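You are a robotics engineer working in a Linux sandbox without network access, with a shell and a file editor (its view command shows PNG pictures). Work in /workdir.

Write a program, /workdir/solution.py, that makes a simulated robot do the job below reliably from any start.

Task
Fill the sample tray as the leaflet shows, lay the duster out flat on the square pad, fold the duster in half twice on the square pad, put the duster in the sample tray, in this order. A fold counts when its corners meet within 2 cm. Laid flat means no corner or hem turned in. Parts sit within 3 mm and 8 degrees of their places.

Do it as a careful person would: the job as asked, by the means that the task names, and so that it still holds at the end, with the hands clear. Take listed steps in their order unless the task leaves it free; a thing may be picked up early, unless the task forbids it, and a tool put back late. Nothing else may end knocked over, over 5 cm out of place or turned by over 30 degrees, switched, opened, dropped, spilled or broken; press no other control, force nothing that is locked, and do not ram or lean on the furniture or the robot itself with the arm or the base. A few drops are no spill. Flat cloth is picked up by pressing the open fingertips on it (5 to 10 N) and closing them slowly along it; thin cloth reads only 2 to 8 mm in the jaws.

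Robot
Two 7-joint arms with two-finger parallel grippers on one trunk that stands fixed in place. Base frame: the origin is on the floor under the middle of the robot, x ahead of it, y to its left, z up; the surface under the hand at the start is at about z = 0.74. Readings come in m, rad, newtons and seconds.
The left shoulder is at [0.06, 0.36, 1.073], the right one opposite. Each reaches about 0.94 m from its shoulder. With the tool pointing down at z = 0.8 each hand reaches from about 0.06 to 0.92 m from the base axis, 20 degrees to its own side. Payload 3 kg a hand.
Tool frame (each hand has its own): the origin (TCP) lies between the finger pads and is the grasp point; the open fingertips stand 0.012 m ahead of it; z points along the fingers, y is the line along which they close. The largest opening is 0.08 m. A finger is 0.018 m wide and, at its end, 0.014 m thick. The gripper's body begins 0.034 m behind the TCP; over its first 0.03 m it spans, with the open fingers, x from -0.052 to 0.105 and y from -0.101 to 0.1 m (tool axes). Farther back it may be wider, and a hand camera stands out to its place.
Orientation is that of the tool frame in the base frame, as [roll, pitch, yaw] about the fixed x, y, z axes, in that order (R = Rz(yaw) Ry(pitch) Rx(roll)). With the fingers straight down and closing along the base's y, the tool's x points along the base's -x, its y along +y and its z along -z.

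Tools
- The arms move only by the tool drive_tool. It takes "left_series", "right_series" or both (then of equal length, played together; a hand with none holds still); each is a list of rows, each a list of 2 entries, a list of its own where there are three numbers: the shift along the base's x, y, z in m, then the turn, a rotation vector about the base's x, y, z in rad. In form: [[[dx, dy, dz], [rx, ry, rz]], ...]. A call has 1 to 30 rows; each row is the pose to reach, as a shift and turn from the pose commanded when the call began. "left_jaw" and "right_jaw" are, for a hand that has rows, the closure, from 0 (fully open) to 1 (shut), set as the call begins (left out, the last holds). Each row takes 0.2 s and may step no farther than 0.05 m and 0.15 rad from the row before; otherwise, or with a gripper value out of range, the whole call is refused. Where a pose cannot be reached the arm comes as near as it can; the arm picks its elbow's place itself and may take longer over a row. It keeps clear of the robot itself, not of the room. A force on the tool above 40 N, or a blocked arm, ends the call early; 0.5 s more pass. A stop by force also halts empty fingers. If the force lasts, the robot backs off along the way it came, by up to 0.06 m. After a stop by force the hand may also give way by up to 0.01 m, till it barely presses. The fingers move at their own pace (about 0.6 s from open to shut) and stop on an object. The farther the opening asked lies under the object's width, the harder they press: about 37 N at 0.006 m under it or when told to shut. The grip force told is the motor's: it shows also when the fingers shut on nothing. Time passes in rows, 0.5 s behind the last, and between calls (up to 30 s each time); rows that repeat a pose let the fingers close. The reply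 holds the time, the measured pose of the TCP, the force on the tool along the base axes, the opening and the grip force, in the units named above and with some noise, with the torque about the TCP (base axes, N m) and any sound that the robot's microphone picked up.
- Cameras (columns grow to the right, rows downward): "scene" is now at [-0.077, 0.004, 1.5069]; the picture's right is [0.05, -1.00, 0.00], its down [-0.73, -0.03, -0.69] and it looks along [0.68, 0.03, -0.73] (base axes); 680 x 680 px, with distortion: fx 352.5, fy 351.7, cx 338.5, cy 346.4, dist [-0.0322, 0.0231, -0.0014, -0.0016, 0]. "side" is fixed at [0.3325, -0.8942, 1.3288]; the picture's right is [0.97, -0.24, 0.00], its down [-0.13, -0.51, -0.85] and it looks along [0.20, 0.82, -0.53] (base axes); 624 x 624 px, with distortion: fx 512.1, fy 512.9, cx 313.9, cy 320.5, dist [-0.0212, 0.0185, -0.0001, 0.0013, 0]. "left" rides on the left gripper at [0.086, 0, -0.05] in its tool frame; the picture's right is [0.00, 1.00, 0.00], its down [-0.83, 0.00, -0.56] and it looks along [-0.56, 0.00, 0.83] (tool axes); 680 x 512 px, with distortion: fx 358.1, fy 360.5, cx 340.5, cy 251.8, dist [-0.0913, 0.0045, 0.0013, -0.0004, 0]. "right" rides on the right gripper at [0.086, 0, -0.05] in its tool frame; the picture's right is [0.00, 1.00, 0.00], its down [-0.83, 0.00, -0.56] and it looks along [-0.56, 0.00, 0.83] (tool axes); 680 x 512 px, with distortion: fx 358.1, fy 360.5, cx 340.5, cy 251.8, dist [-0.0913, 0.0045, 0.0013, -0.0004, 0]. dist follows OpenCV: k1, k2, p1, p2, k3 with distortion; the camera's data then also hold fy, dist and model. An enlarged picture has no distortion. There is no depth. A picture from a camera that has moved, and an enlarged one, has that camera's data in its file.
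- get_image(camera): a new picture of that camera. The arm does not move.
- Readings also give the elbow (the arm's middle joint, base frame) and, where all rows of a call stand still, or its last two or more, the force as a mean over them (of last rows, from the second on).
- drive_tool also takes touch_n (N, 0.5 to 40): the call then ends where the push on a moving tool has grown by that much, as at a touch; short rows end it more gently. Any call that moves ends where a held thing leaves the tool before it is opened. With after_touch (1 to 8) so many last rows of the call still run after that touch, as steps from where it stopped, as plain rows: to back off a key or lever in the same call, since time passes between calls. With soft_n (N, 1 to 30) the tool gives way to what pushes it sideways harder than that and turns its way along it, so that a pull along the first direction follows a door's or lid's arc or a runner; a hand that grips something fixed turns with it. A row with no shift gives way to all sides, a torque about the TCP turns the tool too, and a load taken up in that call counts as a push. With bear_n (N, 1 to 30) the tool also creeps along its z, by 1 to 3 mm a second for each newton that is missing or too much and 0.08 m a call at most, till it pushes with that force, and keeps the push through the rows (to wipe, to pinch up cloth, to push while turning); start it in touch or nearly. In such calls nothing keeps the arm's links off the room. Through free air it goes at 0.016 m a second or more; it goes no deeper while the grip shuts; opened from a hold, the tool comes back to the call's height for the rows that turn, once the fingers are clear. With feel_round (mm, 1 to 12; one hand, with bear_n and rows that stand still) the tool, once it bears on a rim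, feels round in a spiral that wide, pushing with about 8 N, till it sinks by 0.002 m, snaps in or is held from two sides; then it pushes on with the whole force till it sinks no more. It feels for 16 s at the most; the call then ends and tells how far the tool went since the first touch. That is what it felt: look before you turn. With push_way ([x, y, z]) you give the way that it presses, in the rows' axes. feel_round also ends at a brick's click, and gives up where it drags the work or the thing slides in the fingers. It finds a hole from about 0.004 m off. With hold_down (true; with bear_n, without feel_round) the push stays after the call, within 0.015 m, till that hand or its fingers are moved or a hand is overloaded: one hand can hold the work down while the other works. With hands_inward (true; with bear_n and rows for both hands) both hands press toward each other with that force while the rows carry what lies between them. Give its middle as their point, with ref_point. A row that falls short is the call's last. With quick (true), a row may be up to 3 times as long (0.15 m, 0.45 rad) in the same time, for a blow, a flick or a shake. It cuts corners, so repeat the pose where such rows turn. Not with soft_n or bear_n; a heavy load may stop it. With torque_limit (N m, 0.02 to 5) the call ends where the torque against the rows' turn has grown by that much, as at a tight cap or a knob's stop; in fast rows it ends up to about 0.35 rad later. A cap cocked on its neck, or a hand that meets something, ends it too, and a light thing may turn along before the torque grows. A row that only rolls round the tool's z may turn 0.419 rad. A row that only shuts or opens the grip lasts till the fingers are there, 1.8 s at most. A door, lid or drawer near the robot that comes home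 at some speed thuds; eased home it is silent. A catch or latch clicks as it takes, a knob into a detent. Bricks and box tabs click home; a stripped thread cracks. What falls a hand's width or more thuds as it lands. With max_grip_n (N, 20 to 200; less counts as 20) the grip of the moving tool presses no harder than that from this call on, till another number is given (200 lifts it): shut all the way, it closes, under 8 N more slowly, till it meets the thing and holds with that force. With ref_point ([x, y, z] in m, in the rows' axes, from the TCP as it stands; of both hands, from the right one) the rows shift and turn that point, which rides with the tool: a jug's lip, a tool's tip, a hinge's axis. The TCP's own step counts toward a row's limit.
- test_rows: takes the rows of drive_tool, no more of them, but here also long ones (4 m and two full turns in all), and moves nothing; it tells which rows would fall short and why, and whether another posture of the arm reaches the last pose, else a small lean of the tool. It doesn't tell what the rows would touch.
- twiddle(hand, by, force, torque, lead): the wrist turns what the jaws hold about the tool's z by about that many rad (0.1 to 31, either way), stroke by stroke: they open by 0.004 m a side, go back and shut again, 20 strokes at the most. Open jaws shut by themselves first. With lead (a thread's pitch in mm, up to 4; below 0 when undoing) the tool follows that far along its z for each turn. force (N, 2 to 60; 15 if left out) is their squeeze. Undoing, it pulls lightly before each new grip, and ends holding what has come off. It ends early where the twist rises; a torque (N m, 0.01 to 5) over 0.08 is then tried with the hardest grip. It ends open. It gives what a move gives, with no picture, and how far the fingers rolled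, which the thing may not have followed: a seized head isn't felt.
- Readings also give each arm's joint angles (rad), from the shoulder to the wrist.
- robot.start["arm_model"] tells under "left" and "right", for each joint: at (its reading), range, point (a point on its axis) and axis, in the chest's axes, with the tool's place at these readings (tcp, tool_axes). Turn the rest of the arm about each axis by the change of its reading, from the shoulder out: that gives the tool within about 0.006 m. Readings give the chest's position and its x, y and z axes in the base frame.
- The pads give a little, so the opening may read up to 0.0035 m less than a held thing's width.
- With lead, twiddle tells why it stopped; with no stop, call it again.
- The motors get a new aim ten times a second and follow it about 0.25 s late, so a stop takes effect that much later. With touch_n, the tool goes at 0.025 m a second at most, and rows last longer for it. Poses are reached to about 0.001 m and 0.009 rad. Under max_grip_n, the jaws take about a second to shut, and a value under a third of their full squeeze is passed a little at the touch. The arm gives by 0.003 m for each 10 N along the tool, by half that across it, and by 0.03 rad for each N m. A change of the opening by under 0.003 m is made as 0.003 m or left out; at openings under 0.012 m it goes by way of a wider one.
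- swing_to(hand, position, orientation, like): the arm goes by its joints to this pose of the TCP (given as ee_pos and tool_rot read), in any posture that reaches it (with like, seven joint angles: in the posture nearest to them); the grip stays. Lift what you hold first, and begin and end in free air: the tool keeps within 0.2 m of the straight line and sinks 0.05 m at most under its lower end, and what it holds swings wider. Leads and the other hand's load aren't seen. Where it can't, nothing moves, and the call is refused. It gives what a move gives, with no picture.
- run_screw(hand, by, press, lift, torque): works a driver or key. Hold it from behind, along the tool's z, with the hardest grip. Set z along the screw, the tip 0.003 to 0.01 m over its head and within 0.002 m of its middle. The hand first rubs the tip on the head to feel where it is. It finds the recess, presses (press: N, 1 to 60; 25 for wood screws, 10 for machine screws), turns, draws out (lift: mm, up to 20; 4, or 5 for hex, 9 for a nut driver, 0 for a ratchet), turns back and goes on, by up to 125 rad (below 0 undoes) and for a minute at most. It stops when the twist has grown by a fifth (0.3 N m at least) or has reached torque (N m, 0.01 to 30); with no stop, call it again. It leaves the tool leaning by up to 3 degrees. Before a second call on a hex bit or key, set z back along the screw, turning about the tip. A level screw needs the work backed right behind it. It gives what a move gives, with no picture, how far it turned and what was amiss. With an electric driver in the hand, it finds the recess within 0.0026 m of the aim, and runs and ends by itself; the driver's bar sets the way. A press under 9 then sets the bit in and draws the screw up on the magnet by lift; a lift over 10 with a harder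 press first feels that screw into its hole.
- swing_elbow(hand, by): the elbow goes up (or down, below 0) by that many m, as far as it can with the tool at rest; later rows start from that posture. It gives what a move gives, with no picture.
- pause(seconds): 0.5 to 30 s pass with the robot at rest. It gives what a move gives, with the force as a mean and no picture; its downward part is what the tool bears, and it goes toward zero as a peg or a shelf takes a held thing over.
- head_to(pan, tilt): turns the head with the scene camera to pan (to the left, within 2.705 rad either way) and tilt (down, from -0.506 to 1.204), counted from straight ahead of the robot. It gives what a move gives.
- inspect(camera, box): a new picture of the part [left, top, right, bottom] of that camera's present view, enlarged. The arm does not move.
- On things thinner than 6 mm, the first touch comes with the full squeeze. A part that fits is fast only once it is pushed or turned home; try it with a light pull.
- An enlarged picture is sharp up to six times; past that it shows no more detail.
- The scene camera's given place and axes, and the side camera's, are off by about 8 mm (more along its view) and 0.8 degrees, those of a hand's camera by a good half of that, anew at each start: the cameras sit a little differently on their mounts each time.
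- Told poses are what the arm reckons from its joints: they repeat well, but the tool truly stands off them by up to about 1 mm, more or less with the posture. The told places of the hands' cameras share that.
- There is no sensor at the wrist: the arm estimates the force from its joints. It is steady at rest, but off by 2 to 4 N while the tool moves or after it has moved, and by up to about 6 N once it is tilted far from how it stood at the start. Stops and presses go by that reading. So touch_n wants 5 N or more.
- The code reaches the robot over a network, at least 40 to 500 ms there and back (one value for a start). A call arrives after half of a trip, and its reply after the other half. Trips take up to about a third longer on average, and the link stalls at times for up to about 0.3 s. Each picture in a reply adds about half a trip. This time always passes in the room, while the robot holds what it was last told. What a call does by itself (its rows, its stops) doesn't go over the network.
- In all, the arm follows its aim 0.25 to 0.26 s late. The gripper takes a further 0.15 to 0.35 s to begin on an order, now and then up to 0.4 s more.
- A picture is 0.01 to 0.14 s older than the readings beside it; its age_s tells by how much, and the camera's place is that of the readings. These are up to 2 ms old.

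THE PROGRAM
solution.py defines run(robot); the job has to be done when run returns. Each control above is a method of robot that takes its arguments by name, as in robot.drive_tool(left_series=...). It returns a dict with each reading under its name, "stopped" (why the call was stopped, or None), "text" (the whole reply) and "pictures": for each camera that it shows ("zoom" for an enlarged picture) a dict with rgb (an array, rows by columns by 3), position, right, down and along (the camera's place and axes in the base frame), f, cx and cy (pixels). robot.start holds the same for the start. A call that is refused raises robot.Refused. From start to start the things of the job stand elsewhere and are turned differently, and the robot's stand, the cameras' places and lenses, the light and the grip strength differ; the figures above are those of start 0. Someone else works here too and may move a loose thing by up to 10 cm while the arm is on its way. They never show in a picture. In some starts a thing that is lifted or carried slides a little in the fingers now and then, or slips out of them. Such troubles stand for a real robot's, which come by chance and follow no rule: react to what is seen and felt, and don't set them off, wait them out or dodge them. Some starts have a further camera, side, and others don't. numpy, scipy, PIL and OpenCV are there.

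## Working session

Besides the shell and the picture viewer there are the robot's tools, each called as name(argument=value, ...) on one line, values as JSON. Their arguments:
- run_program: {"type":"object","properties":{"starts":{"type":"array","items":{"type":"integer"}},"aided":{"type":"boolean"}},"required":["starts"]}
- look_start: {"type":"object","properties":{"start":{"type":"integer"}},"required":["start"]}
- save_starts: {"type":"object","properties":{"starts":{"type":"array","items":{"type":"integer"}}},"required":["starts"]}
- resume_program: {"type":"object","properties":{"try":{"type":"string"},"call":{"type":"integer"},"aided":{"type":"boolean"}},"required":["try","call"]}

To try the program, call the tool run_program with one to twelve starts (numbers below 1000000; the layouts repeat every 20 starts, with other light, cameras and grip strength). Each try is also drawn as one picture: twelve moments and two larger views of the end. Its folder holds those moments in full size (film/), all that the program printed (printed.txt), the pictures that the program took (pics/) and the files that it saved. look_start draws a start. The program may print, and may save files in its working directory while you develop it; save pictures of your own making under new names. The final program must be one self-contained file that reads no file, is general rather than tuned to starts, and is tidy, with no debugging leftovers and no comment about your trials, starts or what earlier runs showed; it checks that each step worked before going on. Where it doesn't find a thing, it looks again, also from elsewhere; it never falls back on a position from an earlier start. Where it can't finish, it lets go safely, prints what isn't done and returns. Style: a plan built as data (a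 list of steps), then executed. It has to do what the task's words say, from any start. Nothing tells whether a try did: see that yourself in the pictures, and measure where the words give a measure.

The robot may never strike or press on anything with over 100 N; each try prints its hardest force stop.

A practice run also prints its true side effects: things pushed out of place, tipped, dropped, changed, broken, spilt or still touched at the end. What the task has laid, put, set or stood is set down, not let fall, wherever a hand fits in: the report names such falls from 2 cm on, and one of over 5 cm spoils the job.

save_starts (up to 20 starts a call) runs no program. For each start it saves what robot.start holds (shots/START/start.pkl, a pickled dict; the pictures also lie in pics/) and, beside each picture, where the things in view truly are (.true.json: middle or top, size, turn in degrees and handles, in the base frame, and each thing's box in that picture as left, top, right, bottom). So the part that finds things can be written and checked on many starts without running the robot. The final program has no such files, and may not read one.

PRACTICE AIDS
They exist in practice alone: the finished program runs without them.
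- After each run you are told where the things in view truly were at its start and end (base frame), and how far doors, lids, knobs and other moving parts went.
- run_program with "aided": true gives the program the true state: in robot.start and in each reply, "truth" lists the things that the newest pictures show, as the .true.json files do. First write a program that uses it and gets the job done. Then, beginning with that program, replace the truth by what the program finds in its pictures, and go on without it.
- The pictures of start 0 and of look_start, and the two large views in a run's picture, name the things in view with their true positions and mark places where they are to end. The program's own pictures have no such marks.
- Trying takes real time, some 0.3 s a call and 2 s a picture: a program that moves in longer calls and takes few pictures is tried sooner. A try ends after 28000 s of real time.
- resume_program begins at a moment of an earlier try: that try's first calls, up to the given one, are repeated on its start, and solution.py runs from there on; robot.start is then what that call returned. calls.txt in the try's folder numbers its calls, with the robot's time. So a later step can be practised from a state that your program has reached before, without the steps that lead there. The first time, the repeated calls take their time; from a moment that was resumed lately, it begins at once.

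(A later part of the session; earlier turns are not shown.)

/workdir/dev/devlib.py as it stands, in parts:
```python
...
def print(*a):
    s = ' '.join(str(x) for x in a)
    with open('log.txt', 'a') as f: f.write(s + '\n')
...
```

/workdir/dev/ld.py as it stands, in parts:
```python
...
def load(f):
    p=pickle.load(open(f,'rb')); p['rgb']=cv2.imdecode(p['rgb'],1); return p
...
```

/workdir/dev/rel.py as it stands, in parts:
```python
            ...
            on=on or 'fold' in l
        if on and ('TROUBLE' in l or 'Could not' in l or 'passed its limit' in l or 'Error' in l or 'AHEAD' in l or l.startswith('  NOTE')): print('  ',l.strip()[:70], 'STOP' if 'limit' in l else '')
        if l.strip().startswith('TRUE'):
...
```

run_program(starts=[43,41,42,44,46,47,49,50,51,53,55,57], aided=true)

```text
start 43: the program ran to its end; ended at 705 s after 445 calls; force stops 0; side effects: none; picture: runs/055_start43/film.png
truly, at the start (base frame, m): gold sample reflector middle [0.486, -0.447, 0.754], turned -140.0 degrees; white sample reflector middle [0.514, -0.619, 0.754], turned 155.0 degrees; silver sample reflector middle [0.61, -0.456, 0.754], turned 102.0 degrees; brown sample reflector middle [0.707, -0.509, 0.754], turned -25.0 degrees; black sample reflector middle [0.908, -0.576, 0.754], turned -153.0 degrees; blue sample lens middle [0.523, -0.508, 0.751], turned -23.0 degrees; pink sample lens middle [0.554, -0.45, 0.751], turned -90.0 degrees; red sample lens middle [0.431, -0.515, 0.751], turned -137.0 degrees; purple sample lens middle [0.615, -0.526, 0.751], turned -101.0 degrees; yellow sample lens middle [0.789, -0.503, 0.751], turned 169.0 degrees; green sample lens middle [0.634, -0.589, 0.751], turned 126.0 degrees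; duster middle [0.604, 0.394, 0.754], its own corners [[0.561, 0.469, 0.741], [0.535, 0.389, 0.741], [0.667, 0.304, 0.741], [0.645, 0.385, 0.759]], 34% lying open; square pad top [0.6, 0.075, 0.742], turned -90.0 degrees; sample tray top [0.667, -0.26, 0.745], turned -90.0 degrees; sample tray middle [0.6, -0.26, 0.754], turned -90.0 degrees
truly, at the end (base frame, m): gold sample reflector middle [0.523, -0.208, 0.759], turned -135.0 degrees; white sample reflector middle [0.523, -0.311, 0.759], turned 154.0 degrees; silver sample reflector middle [0.524, -0.156, 0.759], turned 102.0 degrees; brown sample reflector middle [0.523, -0.363, 0.759], turned -25.0 degrees; black sample reflector middle [0.523, -0.259, 0.759], turned 102.0 degrees; blue sample lens middle [0.465, -0.281, 0.756], turned -22.0 degrees; pink sample lens middle [0.466, -0.326, 0.756], turned -89.0 degrees; red sample lens middle [0.464, -0.149, 0.756], turned -136.0 degrees; purple sample lens middle [0.464, -0.369, 0.756], turned -105.0 degrees; yellow sample lens middle [0.464, -0.193, 0.756], turned 168.0 degrees; green sample lens middle [0.464, -0.238, 0.756], turned 126.0 degrees; duster middle [0.604, 0.394, 0.754], its own corners [[0.561, 0.469, 0.741], [0.535, 0.389, 0.741], [0.667, 0.304, 0.741], [0.645, 0.385, 0.759]], 34% lying open; square pad top [0.6, 0.075, 0.742], turned -90.0 degrees; sample tray top [0.667, -0.26, 0.745], turned -90.0 degrees; strap box middle [0.4, 0.805, 0.751], turned -95.0 degrees; folded blue t-shirt middle [0.648, 0.723, 0.769], turned -89.0 degrees

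start 41: the program ran to its end; ended at 563 s after 380 calls; force stops 0; side effects: none; picture: runs/055_start41/film.png
truly, at the start (base frame, m): gold sample reflector middle [0.341, -0.322, 0.754], turned -174.0 degrees; white sample reflector middle [0.451, -0.336, 0.754], turned 88.0 degrees; silver sample reflector middle [0.64, -0.443, 0.754], turned 44.0 degrees; brown sample reflector middle [0.504, -0.482, 0.754], turned 103.0 degrees; black sample reflector middle [0.69, -0.352, 0.754], turned 105.0 degrees; blue sample lens middle [0.579, -0.446, 0.751], turned -49.0 degrees; pink sample lens middle [0.524, -0.355, 0.751], turned 136.0 degrees; red sample lens middle [0.4, -0.471, 0.751], turned 146.0 degrees; purple sample lens middle [0.599, -0.296, 0.751], turned -114.0 degrees; yellow sample lens middle [0.534, -0.3, 0.751], turned -91.0 degrees; green sample lens middle [0.709, -0.179, 0.751], turned -37.0 degrees; duster middle [0.49, 0.508, 0.754], its own corners [[0.47, 0.59, 0.741], [0.415, 0.528, 0.741], [0.545, 0.42, 0.743], [0.608, 0.482, 0.741]], 36% lying open; square pad top [0.5, 0.225, 0.742], turned -90.0 degrees; sample tray top [0.566, -0.11, 0.745], turned -90.0 degrees; sample tray middle [0.5, -0.11, 0.754], turned -90.0 degrees; sample tray leaflet middle [0.85, -0.162, 0.873], turned -90.0 degrees
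truly, at the end (base frame, m): gold sample reflector middle [0.424, -0.057, 0.759], turned -144.0 degrees; white sample reflector middle [0.424, -0.161, 0.759], turned 87.0 degrees; silver sample reflector middle [0.424, -0.007, 0.759], turned 46.0 degrees; brown sample reflector middle [0.425, -0.214, 0.759], turned 108.0 degrees; black sample reflector middle [0.424, -0.109, 0.759], turned 151.0 degrees; blue sample lens middle [0.366, -0.133, 0.756], turned -48.0 degrees; pink sample lens middle [0.366, -0.176, 0.756], turned 135.0 degrees; red sample lens middle [0.366, 0.0, 0.756], turned 146.0 degrees; purple sample lens middle [0.366, -0.22, 0.756], turned -113.0 degrees; yellow sample lens middle [0.366, -0.044, 0.756], turned -91.0 degrees; green sample lens middle [0.423, -0.278, 0.751], turned 48.0 degrees; duster middle [0.49, 0.508, 0.754], its own corners [[0.47, 0.59, 0.741], [0.415, 0.528, 0.741], [0.545, 0.42, 0.743], [0.608, 0.482, 0.741]], 36% lying open; square pad top [0.5, 0.225, 0.742], turned -90.0 degrees; sample tray top [0.567, -0.11, 0.745], turned -90.0 degrees; folded blue t-shirt middle [0.549, 0.873, 0.769], turned -89.0 degrees; folded blue t-shirt middle [0.556, 0.876, 0.749], turned -91.0 degrees

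start 42: the program ran to its end; ended at 645 s after 393 calls; force stops 2, the hardest at 40 N; side effects: none; picture: runs/055_start42/film.png
truly, at the start (base frame, m): gold sample reflector middle [0.539, -0.476, 0.754], turned -6.0 degrees; white sample reflector middle [0.646, -0.527, 0.754], turned 93.0 degrees; silver sample reflector middle [0.682, -0.46, 0.754], turned 156.0 degrees; brown sample reflector middle [0.566, -0.406, 0.754], turned 7.0 degrees; black sample reflector middle [0.762, -0.51, 0.754], turned 175.0 degrees; blue sample lens middle [0.435, -0.469, 0.751], turned 5.0 degrees; pink sample lens middle [0.504, -0.555, 0.751], turned -31.0 degrees; red sample lens middle [0.651, -0.597, 0.751], turned 165.0 degrees; purple sample lens middle [0.754, -0.396, 0.751], turned -12.0 degrees; yellow sample lens middle [0.442, -0.559, 0.751], turned 164.0 degrees; green sample lens middle [0.702, -0.572, 0.751], turned 26.0 degrees; duster middle [0.624, 0.401, 0.755], its own corners [[0.551, 0.478, 0.741], [0.566, 0.385, 0.741], [0.704, 0.328, 0.742], [0.696, 0.498, 0.741]], 36% lying open; square pad top [0.55, 0.125, 0.742], turned -90.0 degrees; sample tray top [0.617, -0.21, 0.745], turned -90.0 degrees; sample tray middle [0.55, -0.21, 0.754], turned -90.0 degrees; sample tray leaflet middle [0.87, -0.14, 0.873], turned -81.0 degrees
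truly, at the end (base frame, m): gold sample reflector middle [0.475, -0.158, 0.759], turned -7.0 degrees; white sample reflector middle [0.475, -0.262, 0.759], turned 93.0 degrees; silver sample reflector middle [0.475, -0.106, 0.759], turned 156.0 degrees; brown sample reflector middle [0.473, -0.314, 0.759], turned 7.0 degrees; black sample reflector middle [0.474, -0.21, 0.759], turned 175.0 degrees; blue sample lens middle [0.416, -0.232, 0.756], turned 6.0 degrees; pink sample lens middle [0.415, -0.276, 0.756], turned -32.0 degrees; red sample lens middle [0.415, -0.101, 0.756], turned 165.0 degrees; purple sample lens middle [0.416, -0.32, 0.756], turned 4.0 degrees; yellow sample lens middle [0.415, -0.144, 0.756], turned 165.0 degrees; green sample lens middle [0.415, -0.188, 0.756], turned 25.0 degrees; duster middle [0.625, -0.223, 0.752], its own corners [[0.683, -0.161, 0.75], [0.677, -0.147, 0.757], [0.683, -0.158, 0.762], [0.678, -0.154, 0.75]], 24% lying open; square pad top [0.55, 0.125, 0.742], turned -90.0 degrees; sample tray top [0.617, -0.21, 0.745], turned -90.0 degrees; folded blue t-shirt middle [0.598, 0.773, 0.769], turned -89.0 degrees; strap box middle [0.35, 0.855, 0.751], turned -95.0 degrees

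start 44: the program ran to its end; ended at 559 s after 364 calls; force stops 0; side effects: none; picture: runs/055_start44/film.png
truly, at the start (base frame, m): gold sample reflector middle [0.468, -0.597, 0.754], turned 18.0 degrees; white sample reflector middle [0.519, -0.444, 0.754], turned 56.0 degrees; silver sample reflector middle [0.601, -0.529, 0.754], turned -172.0 degrees; brown sample reflector middle [0.811, -0.596, 0.754], turned -89.0 degrees; black sample reflector middle [0.678, -0.451, 0.754], turned 96.0 degrees; blue sample lens middle [0.601, -0.454, 0.751], turned -30.0 degrees; pink sample lens middle [0.587, -0.636, 0.751], turned -44.0 degrees; red sample lens middle [0.666, -0.517, 0.751], turned -114.0 degrees; purple sample lens middle [0.804, -0.455, 0.751], turned -56.0 degrees; yellow sample lens middle [0.758, -0.506, 0.751], turned -74.0 degrees; green sample lens middle [0.744, -0.442, 0.751], turned 13.0 degrees; duster middle [0.691, 0.379, 0.756], its own corners [[0.671, 0.45, 0.741], [0.63, 0.378, 0.741], [0.721, 0.273, 0.741], [0.817, 0.391, 0.741]], 30% lying open; square pad top [0.6, 0.075, 0.742], turned -90.0 degrees; sample tray top [0.667, -0.26, 0.745], turned -90.0 degrees; sample tray middle [0.6, -0.26, 0.754], turned -90.0 degrees
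truly, at the end (base frame, m): gold sample reflector middle [0.522, -0.208, 0.759], turned 17.0 degrees; white sample reflector middle [0.522, -0.312, 0.759], turned 55.0 degrees; silver sample reflector middle [0.523, -0.156, 0.759], turned -171.0 degrees; brown sample reflector middle [0.522, -0.363, 0.759], turned -75.0 degrees; black sample reflector middle [0.523, -0.259, 0.759], turned 96.0 degrees; blue sample lens middle [0.464, -0.282, 0.756], turned -30.0 degrees; pink sample lens middle [0.463, -0.326, 0.756], turned -45.0 degrees; red sample lens middle [0.464, -0.149, 0.756], turned -114.0 degrees; purple sample lens middle [0.462, -0.369, 0.756], turned -12.0 degrees; yellow sample lens middle [0.463, -0.194, 0.756], turned -74.0 degrees; green sample lens middle [0.464, -0.237, 0.756], turned 14.0 degrees; duster middle [0.691, 0.379, 0.756], its own corners [[0.671, 0.45, 0.741], [0.63, 0.378, 0.741], [0.721, 0.273, 0.741], [0.817, 0.391, 0.741]], 30% lying open; square pad top [0.6, 0.075, 0.742], turned -90.0 degrees; sample tray top [0.665, -0.26, 0.745], turned -90.0 degrees; strap box middle [0.4, 0.805, 0.751], turned -95.0 degrees; folded blue t-shirt middle [0.648, 0.723, 0.769], turned -89.0 degrees

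start 46: the program ran to its end; ended at 575 s after 380 calls; force stops 0; side effects: none; picture: runs/055_start46/film.png
truly, at the start (base frame, m): gold sample reflector middle [0.518, -0.546, 0.754], turned -168.0 degrees; white sample reflector middle [0.451, -0.338, 0.754], turned -7.0 degrees; silver sample reflector middle [0.53, -0.448, 0.754], turned 41.0 degrees; brown sample reflector middle [0.664, -0.529, 0.754], turned 33.0 degrees; black sample reflector middle [0.694, -0.379, 0.754], turned -6.0 degrees; blue sample lens middle [0.427, -0.431, 0.751], turned -57.0 degrees; pink sample lens middle [0.532, -0.363, 0.751], turned -107.0 degrees; red sample lens middle [0.339, -0.449, 0.751], turned -4.0 degrees; purple sample lens middle [0.354, -0.385, 0.751], turned 97.0 degrees; yellow sample lens middle [0.389, -0.337, 0.751], turned -97.0 degrees; green sample lens middle [0.606, -0.384, 0.751], turned 66.0 degrees; duster middle [0.594, 0.476, 0.753], its own corners [[0.541, 0.539, 0.741], [0.518, 0.456, 0.742], [0.674, 0.396, 0.741], [0.636, 0.492, 0.748]], 39% lying open; square pad top [0.5, 0.175, 0.742], turned -90.0 degrees; sample tray top [0.567, -0.16, 0.745], turned -90.0 degrees; sample tray middle [0.5, -0.16, 0.754], turned -90.0 degrees
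truly, at the end (base frame, m): gold sample reflector middle [0.424, -0.108, 0.759], turned -166.0 degrees; white sample reflector middle [0.425, -0.211, 0.759], turned -7.0 degrees; silver sample reflector middle [0.424, -0.056, 0.759], turned 41.0 degrees; brown sample reflector middle [0.425, -0.265, 0.759], turned 34.0 degrees; black sample reflector middle [0.425, -0.16, 0.759], turned -7.0 degrees; blue sample lens middle [0.366, -0.183, 0.756], turned -43.0 degrees; pink sample lens middle [0.366, -0.226, 0.756], turned -106.0 degrees; red sample lens middle [0.366, -0.05, 0.756], turned -4.0 degrees; purple sample lens middle [0.366, -0.271, 0.756], turned 98.0 degrees; yellow sample lens middle [0.366, -0.095, 0.756], turned -98.0 degrees; green sample lens middle [0.366, -0.139, 0.756], turned 66.0 degrees; duster middle [0.594, 0.476, 0.753], its own corners [[0.541, 0.539, 0.741], [0.518, 0.456, 0.742], [0.674, 0.396, 0.741], [0.636, 0.492, 0.748]], 39% lying open; square pad top [0.5, 0.175, 0.742], turned -90.0 degrees; sample tray top [0.567, -0.16, 0.745], turned -90.0 degrees; folded blue t-shirt middle [0.548, 0.823, 0.769], turned -89.0 degrees; folded blue t-shirt middle [0.555, 0.826, 0.749], turned -91.0 degrees

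start 47: the program ran to its end; ended at 584 s after 430 calls; force stops 0; side effects: none; picture: runs/055_start47/film.png
truly, at the start (base frame, m): gold sample reflector middle [0.659, -0.483, 0.754], turned -38.0 degrees; white sample reflector middle [0.581, -0.412, 0.754], turned -178.0 degrees; silver sample reflector middle [0.67, -0.411, 0.754], turned 2.0 degrees; brown sample reflector middle [0.752, -0.504, 0.754], turned -116.0 degrees; black sample reflector middle [0.772, -0.576, 0.754], turned 33.0 degrees; blue sample lens middle [0.861, -0.372, 0.751], turned -32.0 degrees; pink sample lens middle [0.536, -0.612, 0.751], turned 116.0 degrees; red sample lens middle [0.488, -0.448, 0.751], turned 12.0 degrees; purple sample lens middle [0.726, -0.4, 0.751], turned 127.0 degrees; yellow sample lens middle [0.526, -0.539, 0.751], turned 51.0 degrees; green sample lens middle [0.822, -0.47, 0.751], turned -4.0 degrees; duster middle [0.685, 0.425, 0.755], its own corners [[0.637, 0.495, 0.741], [0.615, 0.421, 0.741], [0.773, 0.329, 0.741], [0.798, 0.502, 0.742]], 45% lying open; square pad top [0.65, 0.125, 0.742], turned -90.0 degrees; sample tray top [0.717, -0.21, 0.745], turned -90.0 degrees; sample tray middle [0.65, -0.21, 0.754], turned -90.0 degrees
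truly, at the end (base frame, m): gold sample reflector middle [0.575, -0.157, 0.759], turned -38.0 degrees; white sample reflector middle [0.575, -0.262, 0.759], turned -179.0 degrees; silver sample reflector middle [0.575, -0.105, 0.759], turned 2.0 degrees; brown sample reflector middle [0.575, -0.313, 0.759], turned -117.0 degrees; black sample reflector middle [0.575, -0.209, 0.759], turned 33.0 degrees; blue sample lens middle [0.516, -0.231, 0.756], turned -93.0 degrees; pink sample lens middle [0.515, -0.277, 0.756], turned 116.0 degrees; red sample lens middle [0.516, -0.1, 0.756], turned 13.0 degrees; purple sample lens middle [0.515, -0.321, 0.756], turned 129.0 degrees; yellow sample lens middle [0.516, -0.144, 0.756], turned 45.0 degrees; green sample lens middle [0.516, -0.187, 0.756], turned -5.0 degrees; duster middle [0.685, 0.425, 0.755], its own corners [[0.637, 0.495, 0.741], [0.615, 0.421, 0.741], [0.773, 0.329, 0.741], [0.798, 0.502, 0.742]], 45% lying open; square pad top [0.65, 0.125, 0.742], turned -90.0 degrees; sample tray top [0.717, -0.21, 0.745], turned -90.0 degrees; strap box middle [0.45, 0.855, 0.751], turned -95.0 degrees; folded blue t-shirt middle [0.698, 0.773, 0.769], turned -89.0 degrees

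start 49: the program ran to its end; ended at 576 s after 434 calls; force stops 0; side effects: none; picture: runs/055_start49/film.png
truly, at the start (base frame, m): gold sample reflector middle [0.403, -0.516, 0.754], turned 93.0 degrees; white sample reflector middle [0.588, -0.691, 0.754], turned 176.0 degrees; silver sample reflector middle [0.64, -0.62, 0.754], turned -170.0 degrees; brown sample reflector middle [0.352, -0.6, 0.754], turned -20.0 degrees; black sample reflector middle [0.592, -0.52, 0.754], turned -40.0 degrees; blue sample lens middle [0.444, -0.597, 0.751], turned -105.0 degrees; pink sample lens middle [0.464, -0.529, 0.751], turned -118.0 degrees; red sample lens middle [0.425, -0.712, 0.751], turned 39.0 degrees; purple sample lens middle [0.662, -0.501, 0.751], turned 139.0 degrees; yellow sample lens middle [0.525, -0.718, 0.751], turned -156.0 degrees; green sample lens middle [0.677, -0.557, 0.751], turned 18.0 degrees; duster middle [0.541, 0.327, 0.756], its own corners [[0.516, 0.395, 0.741], [0.475, 0.328, 0.742], [0.597, 0.248, 0.741], [0.651, 0.41, 0.745]], 37% lying open; square pad top [0.5, 0.025, 0.742], turned -90.0 degrees; sample tray top [0.567, -0.31, 0.745], turned -90.0 degrees; sample tray middle [0.5, -0.31, 0.754], turned -90.0 degrees
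truly, at the end (base frame, m): gold sample reflector middle [0.424, -0.258, 0.759], turned 92.0 degrees; white sample reflector middle [0.424, -0.361, 0.759], turned 176.0 degrees; silver sample reflector middle [0.423, -0.205, 0.759], turned -170.0 degrees; brown sample reflector middle [0.424, -0.413, 0.759], turned -20.0 degrees; black sample reflector middle [0.423, -0.309, 0.759], turned -40.0 degrees; blue sample lens middle [0.365, -0.332, 0.756], turned -105.0 degrees; pink sample lens middle [0.365, -0.376, 0.756], turned -117.0 degrees; red sample lens middle [0.364, -0.2, 0.756], turned 40.0 degrees; purple sample lens middle [0.365, -0.42, 0.756], turned 139.0 degrees; yellow sample lens middle [0.365, -0.243, 0.756], turned -162.0 degrees; green sample lens middle [0.365, -0.288, 0.756], turned 16.0 degrees; duster middle [0.541, 0.327, 0.756], its own corners [[0.516, 0.395, 0.741], [0.475, 0.328, 0.742], [0.597, 0.248, 0.741], [0.651, 0.41, 0.745]], 37% lying open; square pad top [0.5, 0.025, 0.742], turned -90.0 degrees; sample tray top [0.566, -0.31, 0.745], turned -90.0 degrees; folded blue t-shirt middle [0.548, 0.673, 0.769], turned -89.0 degrees; strap box middle [0.3, 0.755, 0.751], turned -95.0 degrees

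start 50: the program ran to its end; ended at 551 s after 327 calls; force stops 0; side effects: none; picture: runs/055_start50/film.png
truly, at the start (base frame, m): gold sample reflector middle [0.471, -0.571, 0.754], turned 68.0 degrees; white sample reflector middle [0.452, -0.386, 0.754], turned -6.0 degrees; silver sample reflector middle [0.486, -0.483, 0.754], turned -15.0 degrees; brown sample reflector middle [0.573, -0.569, 0.754], turned -80.0 degrees; black sample reflector middle [0.526, -0.41, 0.754], turned 75.0 degrees; blue sample lens middle [0.393, -0.5, 0.751], turned -168.0 degrees; pink sample lens middle [0.712, -0.486, 0.751], turned -154.0 degrees; red sample lens middle [0.284, -0.575, 0.751], turned 152.0 degrees; purple sample lens middle [0.621, -0.484, 0.751], turned -177.0 degrees; yellow sample lens middle [0.309, -0.458, 0.751], turned -21.0 degrees; green sample lens middle [0.378, -0.438, 0.751], turned 17.0 degrees; duster middle [0.503, 0.403, 0.757], its own corners [[0.461, 0.494, 0.741], [0.445, 0.395, 0.741], [0.584, 0.317, 0.741], [0.595, 0.478, 0.741]], 35% lying open; square pad top [0.45, 0.125, 0.742], turned -90.0 degrees; sample tray top [0.517, -0.21, 0.745], turned -90.0 degrees; sample tray middle [0.45, -0.21, 0.754], turned -90.0 degrees; sample tray leaflet middle [0.782, -0.198, 0.873], turned -101.0 degrees
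truly, at the end (base frame, m): gold sample reflector middle [0.471, -0.571, 0.754], turned 68.0 degrees; white sample reflector middle [0.375, -0.262, 0.759], turned -12.0 degrees; silver sample reflector middle [0.486, -0.483, 0.754], turned -15.0 degrees; brown sample reflector middle [0.375, -0.313, 0.759], turned -80.0 degrees; black sample reflector middle [0.342, -0.169, 0.769], turned -147.0 degrees; blue sample lens middle [0.393, -0.5, 0.751], turned -168.0 degrees; pink sample lens middle [0.712, -0.486, 0.751], turned -154.0 degrees; red sample lens middle [0.284, -0.575, 0.751], turned 152.0 degrees; purple sample lens middle [0.621, -0.484, 0.751], turned -177.0 degrees; yellow sample lens middle [0.309, -0.458, 0.751], turned -21.0 degrees; green sample lens middle [0.378, -0.438, 0.751], turned 17.0 degrees; duster middle [0.503, 0.403, 0.757], its own corners [[0.461, 0.494, 0.741], [0.445, 0.395, 0.741], [0.584, 0.317, 0.741], [0.595, 0.478, 0.741]], 35% lying open; square pad top [0.45, 0.125, 0.742], turned -90.0 degrees; sample tray top [0.517, -0.21, 0.745], turned -90.0 degrees; folded blue t-shirt middle [0.498, 0.773, 0.769], turned -89.0 degrees; folded blue t-shirt middle [0.505, 0.776, 0.749], turned -91.0 degrees

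start 51: the program ran to its end; ended at 706 s after 416 calls; force stops 0; side effects: none; picture: runs/055_start51/film.png
truly, at the start (base frame, m): gold sample reflector middle [0.49, -0.545, 0.754], turned 99.0 degrees; white sample reflector middle [0.678, -0.72, 0.754], turned 157.0 degrees; silver sample reflector middle [0.561, -0.74, 0.754], turned 34.0 degrees; brown sample reflector middle [0.769, -0.7, 0.754], turned -94.0 degrees; black sample reflector middle [0.641, -0.634, 0.754], turned -49.0 degrees; blue sample lens middle [0.528, -0.605, 0.751], turned 145.0 degrees; pink sample lens middle [0.433, -0.588, 0.751], turned 96.0 degrees; red sample lens middle [0.449, -0.643, 0.751], turned 15.0 degrees; purple sample lens middle [0.622, -0.568, 0.751], turned 154.0 degrees; yellow sample lens middle [0.7, -0.64, 0.751], turned -108.0 degrees; green sample lens middle [0.455, -0.699, 0.751], turned -101.0 degrees; duster middle [0.574, 0.249, 0.753], its own corners [[0.523, 0.324, 0.741], [0.504, 0.244, 0.741], [0.651, 0.176, 0.741], [0.681, 0.311, 0.741]], 39% lying open; square pad top [0.6, -0.025, 0.742], turned -90.0 degrees; sample tray top [0.667, -0.36, 0.745], turned -90.0 degrees
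truly, at the end (base frame, m): gold sample reflector middle [0.524, -0.308, 0.759], turned 100.0 degrees; white sample reflector middle [0.523, -0.412, 0.759], turned 158.0 degrees; silver sample reflector middle [0.523, -0.256, 0.759], turned 34.0 degrees; brown sample reflector middle [0.523, -0.463, 0.759], turned -94.0 degrees; black sample reflector middle [0.523, -0.36, 0.759], turned -49.0 degrees; blue sample lens middle [0.464, -0.382, 0.756], turned 145.0 degrees; pink sample lens middle [0.464, -0.426, 0.756], turned 97.0 degrees; red sample lens middle [0.464, -0.249, 0.756], turned 15.0 degrees; purple sample lens middle [0.464, -0.469, 0.756], turned 155.0 degrees; yellow sample lens middle [0.464, -0.295, 0.756], turned -107.0 degrees; green sample lens middle [0.465, -0.337, 0.756], turned -105.0 degrees; duster middle [0.574, 0.249, 0.753], its own corners [[0.523, 0.324, 0.741], [0.504, 0.244, 0.741], [0.651, 0.176, 0.741], [0.681, 0.311, 0.741]], 39% lying open; square pad top [0.6, -0.025, 0.742], turned -90.0 degrees; sample tray top [0.666, -0.36, 0.745], turned -90.0 degrees; strap box middle [0.4, 0.705, 0.751], turned -95.0 degrees; red tub middle [0.4, 0.792, 0.758], turned -90.0 degrees

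start 53: the program ran to its end; ended at 652 s after 406 calls; force stops 0; side effects: none; picture: runs/055_start53/film.png
truly, at the start (base frame, m): gold sample reflector middle [0.465, -0.304, 0.754], turned 103.0 degrees; white sample reflector middle [0.678, -0.359, 0.754], turned -10.0 degrees; silver sample reflector middle [0.539, -0.424, 0.754], turned -82.0 degrees; brown sample reflector middle [0.734, -0.43, 0.754], turned 148.0 degrees; black sample reflector middle [0.631, -0.454, 0.754], turned 172.0 degrees; blue sample lens middle [0.423, -0.377, 0.751], turned 22.0 degrees; pink sample lens middle [0.527, -0.485, 0.751], turned 3.0 degrees; red sample lens middle [0.429, -0.483, 0.751], turned -92.0 degrees; purple sample lens middle [0.815, -0.261, 0.751], turned 72.0 degrees; yellow sample lens middle [0.745, -0.353, 0.751], turned -120.0 degrees; green sample lens middle [0.537, -0.306, 0.751], turned -25.0 degrees; duster middle [0.65, 0.513, 0.756], its own corners [[0.545, 0.549, 0.741], [0.579, 0.503, 0.741], [0.739, 0.455, 0.741], [0.691, 0.639, 0.741]], 40% lying open; square pad top [0.6, 0.225, 0.742], turned -90.0 degrees; sample tray top [0.666, -0.11, 0.745], turned -90.0 degrees; sample tray middle [0.6, -0.11, 0.754], turned -90.0 degrees; sample tray leaflet middle [0.959, -0.201, 0.873], turned -94.0 degrees
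truly, at the end (base frame, m): gold sample reflector middle [0.525, -0.057, 0.759], turned 103.0 degrees; white sample reflector middle [0.523, -0.162, 0.759], turned -10.0 degrees; silver sample reflector middle [0.523, -0.006, 0.759], turned -81.0 degrees; brown sample reflector middle [0.523, -0.214, 0.759], turned 147.0 degrees; black sample reflector middle [0.523, -0.109, 0.759], turned 172.0 degrees; blue sample lens middle [0.465, -0.132, 0.756], turned 20.0 degrees; pink sample lens middle [0.464, -0.176, 0.756], turned -12.0 degrees; red sample lens middle [0.464, 0.001, 0.756], turned -91.0 degrees; purple sample lens middle [0.464, -0.219, 0.756], turned 163.0 degrees; yellow sample lens middle [0.465, -0.043, 0.756], turned -105.0 degrees; green sample lens middle [0.478, -0.282, 0.751], turned -16.0 degrees; duster middle [0.65, 0.513, 0.756], its own corners [[0.545, 0.549, 0.741], [0.579, 0.503, 0.741], [0.739, 0.455, 0.741], [0.691, 0.639, 0.741]], 40% lying open; square pad top [0.6, 0.225, 0.742], turned -90.0 degrees; sample tray top [0.666, -0.11, 0.745], turned -90.0 degrees

start 55: the program ran to its end; ended at 265 s after 191 calls; force stops 0; side effects: none; picture: runs/055_start55/film.png
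truly, at the start (base frame, m): gold sample reflector middle [0.305, -0.511, 0.754], turned -112.0 degrees; white sample reflector middle [0.658, -0.481, 0.754], turned 69.0 degrees; silver sample reflector middle [0.303, -0.367, 0.754], turned -156.0 degrees; brown sample reflector middle [0.47, -0.422, 0.754], turned 136.0 degrees; black sample reflector middle [0.552, -0.384, 0.754], turned -141.0 degrees; blue sample lens middle [0.472, -0.504, 0.751], turned 141.0 degrees; pink sample lens middle [0.666, -0.418, 0.751], turned -154.0 degrees; red sample lens middle [0.387, -0.391, 0.751], turned 149.0 degrees; purple sample lens middle [0.447, -0.331, 0.751], turned 2.0 degrees; yellow sample lens middle [0.296, -0.426, 0.751], turned -89.0 degrees; green sample lens middle [0.539, -0.485, 0.751], turned 77.0 degrees; duster middle [0.515, 0.45, 0.754], its own corners [[0.459, 0.517, 0.741], [0.453, 0.434, 0.741], [0.586, 0.379, 0.742], [0.603, 0.549, 0.741]], 40% lying open; square pad top [0.45, 0.175, 0.742], turned -90.0 degrees; sample tray top [0.517, -0.16, 0.745], turned -90.0 degrees; sample tray leaflet middle [0.8, -0.211, 0.873], turned -90.0 degrees; sample tray middle [0.45, -0.16, 0.754], turned -90.0 degrees
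truly, at the end (base frame, m): gold sample reflector middle [0.305, -0.511, 0.754], turned -112.0 degrees; white sample reflector middle [0.375, -0.212, 0.763], turned 83.0 degrees; silver sample reflector middle [0.303, -0.367, 0.754], turned -156.0 degrees; brown sample reflector middle [0.375, -0.263, 0.759], turned 136.0 degrees; black sample reflector middle [0.552, -0.384, 0.754], turned -141.0 degrees; blue sample lens middle [0.472, -0.504, 0.751], turned 141.0 degrees; pink sample lens middle [0.666, -0.418, 0.751], turned -154.0 degrees; red sample lens middle [0.387, -0.391, 0.751], turned 149.0 degrees; purple sample lens middle [0.447, -0.331, 0.751], turned 2.0 degrees; yellow sample lens middle [0.296, -0.426, 0.751], turned -89.0 degrees; green sample lens middle [0.539, -0.485, 0.751], turned 77.0 degrees; duster middle [0.515, 0.45, 0.754], its own corners [[0.459, 0.517, 0.741], [0.453, 0.434, 0.741], [0.586, 0.379, 0.742], [0.603, 0.549, 0.741]], 40% lying open; square pad top [0.45, 0.175, 0.742], turned -90.0 degrees; sample tray top [0.517, -0.16, 0.745], turned -90.0 degrees; folded blue t-shirt middle [0.498, 0.823, 0.769], turned -89.0 degrees; folded blue t-shirt middle [0.505, 0.826, 0.749], turned -91.0 degrees

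start 57: the program ran to its end; ended at 676 s after 451 calls; force stops 0; side effects: none; picture: runs/055_start57/film.png
truly, at the start (base frame, m): gold sample reflector middle [0.554, -0.485, 0.754], turned -42.0 degrees; white sample reflector middle [0.438, -0.549, 0.754], turned 140.0 degrees; silver sample reflector middle [0.664, -0.494, 0.754], turned 148.0 degrees; brown sample reflector middle [0.568, -0.356, 0.754], turned -128.0 degrees; black sample reflector middle [0.479, -0.437, 0.754], turned -28.0 degrees; blue sample lens middle [0.64, -0.408, 0.751], turned -105.0 degrees; pink sample lens middle [0.413, -0.421, 0.751], turned 152.0 degrees; red sample lens middle [0.728, -0.428, 0.751], turned -11.0 degrees; purple sample lens middle [0.836, -0.42, 0.751], turned 28.0 degrees; yellow sample lens middle [0.727, -0.378, 0.751], turned 78.0 degrees; green sample lens middle [0.674, -0.337, 0.751], turned 156.0 degrees; duster middle [0.593, 0.453, 0.756], its own corners [[0.508, 0.518, 0.741], [0.534, 0.448, 0.742], [0.67, 0.359, 0.741], [0.666, 0.563, 0.741]], 36% lying open; square pad top [0.55, 0.175, 0.742], turned -90.0 degrees; sample tray top [0.617, -0.16, 0.745], turned -90.0 degrees; sample tray middle [0.55, -0.16, 0.754], turned -90.0 degrees
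truly, at the end (base frame, m): gold sample reflector middle [0.474, -0.108, 0.759], turned -42.0 degrees; white sample reflector middle [0.473, -0.211, 0.759], turned 140.0 degrees; silver sample reflector middle [0.474, -0.056, 0.759], turned 148.0 degrees; brown sample reflector middle [0.473, -0.265, 0.759], turned -128.0 degrees; black sample reflector middle [0.473, -0.159, 0.759], turned -27.0 degrees; blue sample lens middle [0.415, -0.183, 0.756], turned -105.0 degrees; pink sample lens middle [0.414, -0.226, 0.756], turned 152.0 degrees; red sample lens middle [0.415, -0.051, 0.756], turned -12.0 degrees; purple sample lens middle [0.414, -0.27, 0.756], turned 28.0 degrees; yellow sample lens middle [0.414, -0.093, 0.756], turned 107.0 degrees; green sample lens middle [0.415, -0.138, 0.756], turned 163.0 degrees; duster middle [0.623, -0.177, 0.751], its own corners [[0.67, -0.108, 0.753], [0.682, -0.099, 0.748], [0.688, -0.111, 0.746], [0.67, -0.111, 0.746]], 26% lying open; square pad top [0.55, 0.175, 0.742], turned -90.0 degrees; sample tray top [0.616, -0.16, 0.745], turned -90.0 degrees; folded blue t-shirt middle [0.598, 0.823, 0.769], turned -89.0 degrees; strap box middle [0.35, 0.905, 0.751], turned -95.0 degrees
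```

```bash
cd /workdir; for d in runs/055*; do echo "== ${d#runs/055_} $(grep -c 'Could not' $d/log.txt)"; grep -h "Could not" $d/log.txt | sed 's/Could not //' | uniq -c | head -4 | cut -c1-110; done; grep -h "NOTE tray" runs/055_start4[69]/log.txt | cut -c1-220 | head -6
```

```text
== start41 5
      1 check the filled tray: not in its hole: green lens, yellow lens.
      3 seat the green lens: it is not in sight.
      1 seat the green lens: it does not go into its hole.
== start42 0
== start43 7
      1 seat the purple lens: the hand cannot get over its hole.
      1 check the filled tray: not in its hole: blue lens, green lens, pink lens.
      1 seat the pink lens: it does not go into its hole.
      4 seat the blue lens: it is not in sight.
== start44 5
      1 check the filled tray: not in its hole: blue lens, yellow lens.
      4 seat the blue lens: it is not in sight.
== start46 6
      1 seat the blue lens: it slipped from the fingers.
      1 check the filled tray: not in its hole: green lens, yellow lens.
      4 seat the green lens: it is not in sight.
== start47 7
      1 check the filled tray: not in its hole: yellow lens.
      1 seat the yellow lens: it does not go into its hole.
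      1 check the filled tray: not in its hole: blue lens, yellow lens.
      4 seat the blue lens: it is not in sight.
== start49 6
      1 check the filled tray: not in its hole: blue lens, green lens, yellow lens.
      2 seat the blue lens: it is not in sight.
      1 seat the yellow lens: it does not go into its hole.
      2 check the filled tray: not in its hole: blue lens, green lens.
== start50 4
      1 seat the black reflector: not in its hole: black reflector.
      1 seat the black reflector: the hand cannot get over its hole.
      2 seat the black reflector: it does not stay where it was seen.
== start51 7
      1 seat the green lens: it slipped from the fingers.
      1 check the filled tray: not in its hole: blue lens.
      1 seat the blue lens: it is not in sight.
      1 check the filled tray: not in its hole: blue lens, yellow lens.
== start53 6
      1 check the filled tray: not in its hole: blue lens, green lens.
      1 seat the blue lens: it is not in sight.
      1 seat the green lens: it slipped from the fingers.
      2 seat the green lens: it is not in sight.
== start55 4
      1 seat the white reflector: not in its hole: white reflector.
      3 seat the white reflector: it is not in sight.
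== start57 3
      1 check the filled tray: not in its hole: green lens.
      1 seat the green lens: it is not in sight.
      1 seat the green lens: it does not go into its hole.
  NOTE tray [ 0.5006 -0.1591  0.0019] [(0.4, 0.94), (0.8, 0.89), (1.2, 0.79), (0.9, 0.94), (0.5, 0.86), (0.8, 0.73), (0.3, 0.72), (0.2, 0.98), (0.3, 0.98), (0.4, 0.99), (0.4, 0.99)]
  NOTE tray [ 0.5011 -0.1593  0.0046] [(0.7, 0.94), (1.0, 0.88), (1.4, 0.75), (0.9, 0.95), (0.4, 0.86), (0.6, 0.71), (0.4, 0.71), (1.1, 0.57), (3.5, 0.52), (3.9, 0.61), (0.8, 0.73)]
  NOTE tray [ 0.5008 -0.159   0.0039] [(0.4, 0.94), (0.8, 0.85), (1.1, 0.8), (0.9, 0.95), (0.5, 0.87), (0.9, 0.71), (0.3, 0.73), (1.4, 0.58), (0.3, 0.98), (0.4, 0.99), (0.5, 0.74)]
  NOTE tray [ 0.5009 -0.1595  0.003 ] [(0.5, 0.94), (0.9, 0.89), (1.2, 0.79), (1.1, 0.95), (0.4, 0.87), (0.8, 0.71), (0.3, 0.72), (1.3, 0.58), (0.2, 0.98), (0.3, 0.99), (0.6, 0.72)]
  NOTE tray [ 0.5009 -0.1593  0.0034] [(0.5, 0.94), (0.8, 0.88), (1.2, 0.77), (1.0, 0.95), (0.7, 0.87), (0.7, 0.71), (0.3, 0.74), (1.3, 0.58), (0.2, 0.98), (0.3, 0.99), (0.8, 0.74)]
  NOTE tray [ 0.5011 -0.1589  0.0058] [(0.4, 0.94), (0.6, 0.87), (1.1, 0.77), (0.8, 0.95), (0.7, 0.87), (0.9, 0.7), (0.3, 0.72), (1.4, 0.6), (0.3, 0.98), (0.5, 0.99), (0.9, 0.75)]
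```

```bash
cd /workdir; cat > dev/ctxlog.sh <<'EOF'
#!/bin/bash
# ctxlog.sh rundir regex before after [nth]
n=$(grep -n -E "$2" /workdir/runs/$1/log.txt | sed -n "${5:-1}p" | cut -d: -f1); sed -n "$((n-$3)),$((n+$4))p" /workdir/runs/$1/log.txt | sed -E "s/'(left|right)_jaw'/j/g; s/drive_tool //; s/^ +//; s/\[\[.*//; s/\(the readings.*//; s/stopped in row/STOP/; s/the force on the tool changed by as much as was asked/touch/; s/get_image \{'camera': /IMG /; s/t=[0-9.]+ //; s/\{\} //; s/(\.[0-9]{4})[0-9]+/\1/g" | cut -c1-${W:-170}
EOF
chmod +x dev/ctxlog.sh; for s in 46 51; do echo == $s; dev/ctxlog.sh 055_start$s slipped 5 0; done; echo == 50;  dev/ctxlog.sh 055_start50 "not in its hole" 17 0; echo == 55;  dev/ctxlog.sh 055_start55 "not in its hole" 17 0
```

```text
== 46
[123] {j: 0.515} Rx3 [0.4272, -0.4302, 0.7911] F[-1.9, -0.4, 0.5] o=0.0387/0.0
[124] {'touch_n': 7} Rx1 [0.4269, -0.4306, 0.7626] F[-1.0, -0.9, 1.0] o=0.0387/0.0
[125] {j: 1.0} Rx1 [0.4269, -0.4305, 0.7626] F[-0.7, -0.2, 0.3] o=0.0259/24.8
[126] Rx3 [0.4272, -0.4304, 0.8056] F[-0.6, 0.5, 0.9] o=0.0/19.8 STOP 3 (right hand): the held thing left the tool
[127] Rx6 [0.3662, -0.1817, 0.8055] F[0.1, -1.5, 1.1] o=0.0/19.8
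Could not seat the blue lens: it slipped from the fingers.
== 51
[140] {j: 0.515} Rx3 [0.4542, -0.6994, 0.7906] F[-0.1, -1.0, 0.0] o=0.0387/0.0
[141] {'touch_n': 7} Rx1 [0.4538, -0.6991, 0.7623] F[0.0, 0.5, -0.5] o=0.0387/0.1
[142] {j: 1.0} Rx1 [0.4537, -0.6991, 0.7623] F[-0.2, 0.6, -0.5] o=0.0254/21.1
[143] Rx3 [0.4535, -0.7001, 0.8059] F[-0.9, -1.1, -0.1] o=0.0/16.8 STOP 3 (right hand): the held thing left the tool
[144] Rx9 [0.4641, -0.3376, 0.8058] F[-0.5, -2.5, -0.2] o=0.0/16.1
Could not seat the green lens: it slipped from the fingers.
== 50
[55] Rx3 [0.5272, -0.4129, 0.8092] F[0.0, -1.3, 0.4] o=0.0368/27.0
[56] Rx7 [0.376, -0.2101, 0.8093] F[2.0, -1.0, 0.3] o=0.0368/27.3
[57] IMG 'right'}
RING black reflector [-0.05    0.1857] 0.8356 black
[58] Rx3 [0.3755, -0.2102, 0.7845] F[-0.1, -2.5, 1.7] o=0.0368/27.0
[59] {'touch_n': 6} Rx6 [0.3759, -0.2106, 0.7785] F[2.6, -1.1, -0.8] o=0.0368/26.8 STOP 5 (right hand): touch
DEPTH black reflector [ 0.5218 -0.3216  7.5   ]
[60] {'bear_n': 6, 'feel_round': 5, 'push_way': [0, 0, -1]} Rx3 [0.3746, -0.2181, 0.7724] F[2.9, -2.2, 9.6] o=0.0365/27.1 the right tool went since the first touch: [-0.0
FELT black reflector [-0.7782 -7.8216  1.4   ]
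[61] {j: 0.443} Rx1 [0.3745, -0.218, 0.7726] F[2.0, -0.5, 1.9] o=0.0445/0.0
[62] Rx3 [0.3742, -0.2186, 0.813] F[2.5, -0.3, -1.8] o=0.0445/0.1
[63] IMG 'right'}
SITS black reflector [-0.5743 -1.0085] 0.4959
[64] Rx2 [0.375, -0.2182, 0.8601] F[-0.7, -2.4, 0.6] o=0.0445/0.1
[65] {j: 0.0} Rx14 [0.3648, -0.2107, 0.9481] F[2.7, -1.1, -0.2] o=0.0797/0.0
[66] IMG 'right'}
NOTE tray [ 0.4513 -0.2099  0.0027] [(0.8, 0.94), (0.5, 0.91), (5.7, 0.61), (0.1, 0.99), (0.1, 0.97), (0.1, 0.98), (0.1, 0.98), (0.0, 0.98), (0.1, 0.98), (0.0, 0.99), (0.
Could not seat the black reflector: not in its hole: black reflector.
== 55
[39] Rx3 [0.6576, -0.4816, 0.8087] F[0.2, -0.3, 0.0] o=0.037/20.9
[40] Rx10 [0.3733, -0.2114, 0.8087] F[1.3, 0.0, -1.0] o=0.037/21.2
[41] IMG 'right'}
RING white reflector [0.019  0.3253] 0.9812 white
[42] Rx3 [0.3735, -0.2111, 0.785] F[0.1, 1.0, 1.6] o=0.037/21.1
[43] {'touch_n': 6} Rx6 [0.3745, -0.2109, 0.7782] F[0.0, 0.4, 1.5] o=0.037/21.0 STOP 5 (right hand): touch
DEPTH white reflector [1.0317 0.3067 7.2   ]
[44] {'bear_n': 6, 'feel_round': 5, 'push_way': [0, 0, -1]} Rx3 [0.3746, -0.2149, 0.7743] F[-0.7, -0.3, 0.9] o=0.037/21.2 the right tool went since the first touch: [0.00
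FELT white reflector [ 1.1317 -3.6933  3.3   ]
[45] {j: 0.443} Rx1 [0.3748, -0.2149, 0.7742] F[-0.1, -0.1, 0.1] o=0.0442/0.1
[46] Rx3 [0.3744, -0.2152, 0.8159] F[0.2, 0.4, -1.1] o=0.0442/0.0
[47] IMG 'right'}
SITS white reflector [0.1398 3.4428] 0.6055
[48] Rx1 [0.3751, -0.2148, 0.861] F[0.6, 0.9, -0.9] o=0.0442/0.1
[49] {j: 0.0} Rx14 [0.364, -0.1592, 0.9474] F[-1.0, 1.3, -2.1] o=0.0799/0.1
[50] IMG 'right'}
NOTE tray [ 0.4496 -0.1598 -0.0024] [(1.3, 0.93), (4.4, 0.7), (0.1, 0.8), (0.1, 0.99), (0.1, 0.97), (0.2, 0.98), (0.2, 0.97), (0.1, 0.98), (0.1, 0.98), (0.0, 0.99), (0.1,
Could not seat the white reflector: not in its hole: white reflector.
```

```bash
cd /workdir; python - <<'EOF'
import pickle,cv2,numpy as np
rows=[]
for s,ns in ((50,(41,57,63)),(55,(29,41,47))):
    ims=[]
    for n in ns:
        import glob
        f=min(glob.glob(f'/workdir/runs/055_start{s}/p*.pkl'),key=lambda f:abs(int(f[-7:-4])-n))
        p=pickle.load(open(f,'rb')); im=cv2.imdecode(p['rgb'],1)[...,::-1][200:512,140:540].copy(); cv2.putText(im,f[-16:-4],(3,14),0,.5,(0,0,255),1); ims.append(im)
        for t in p['truth']:
            if t['name'].startswith('black' if s==50 else 'white'): print(f[-16:],t['centre'],t['tilt'])
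    rows.append(np.hstack(ims))
cv2.imwrite('/workdir/view/a.png',np.vstack(rows))
EOF
```

```text
start50/p042.pkl [0.526, -0.41, 0.754] 0
start50/p057.pkl [0.375, -0.206, 0.798] 0
start50/p063.pkl [0.374, -0.212, 0.762] 22
start55/p027.pkl [0.658, -0.481, 0.754] 0
start55/p041.pkl [0.374, -0.21, 0.798] 0
start55/p047.pkl [0.375, -0.212, 0.763] 26
```

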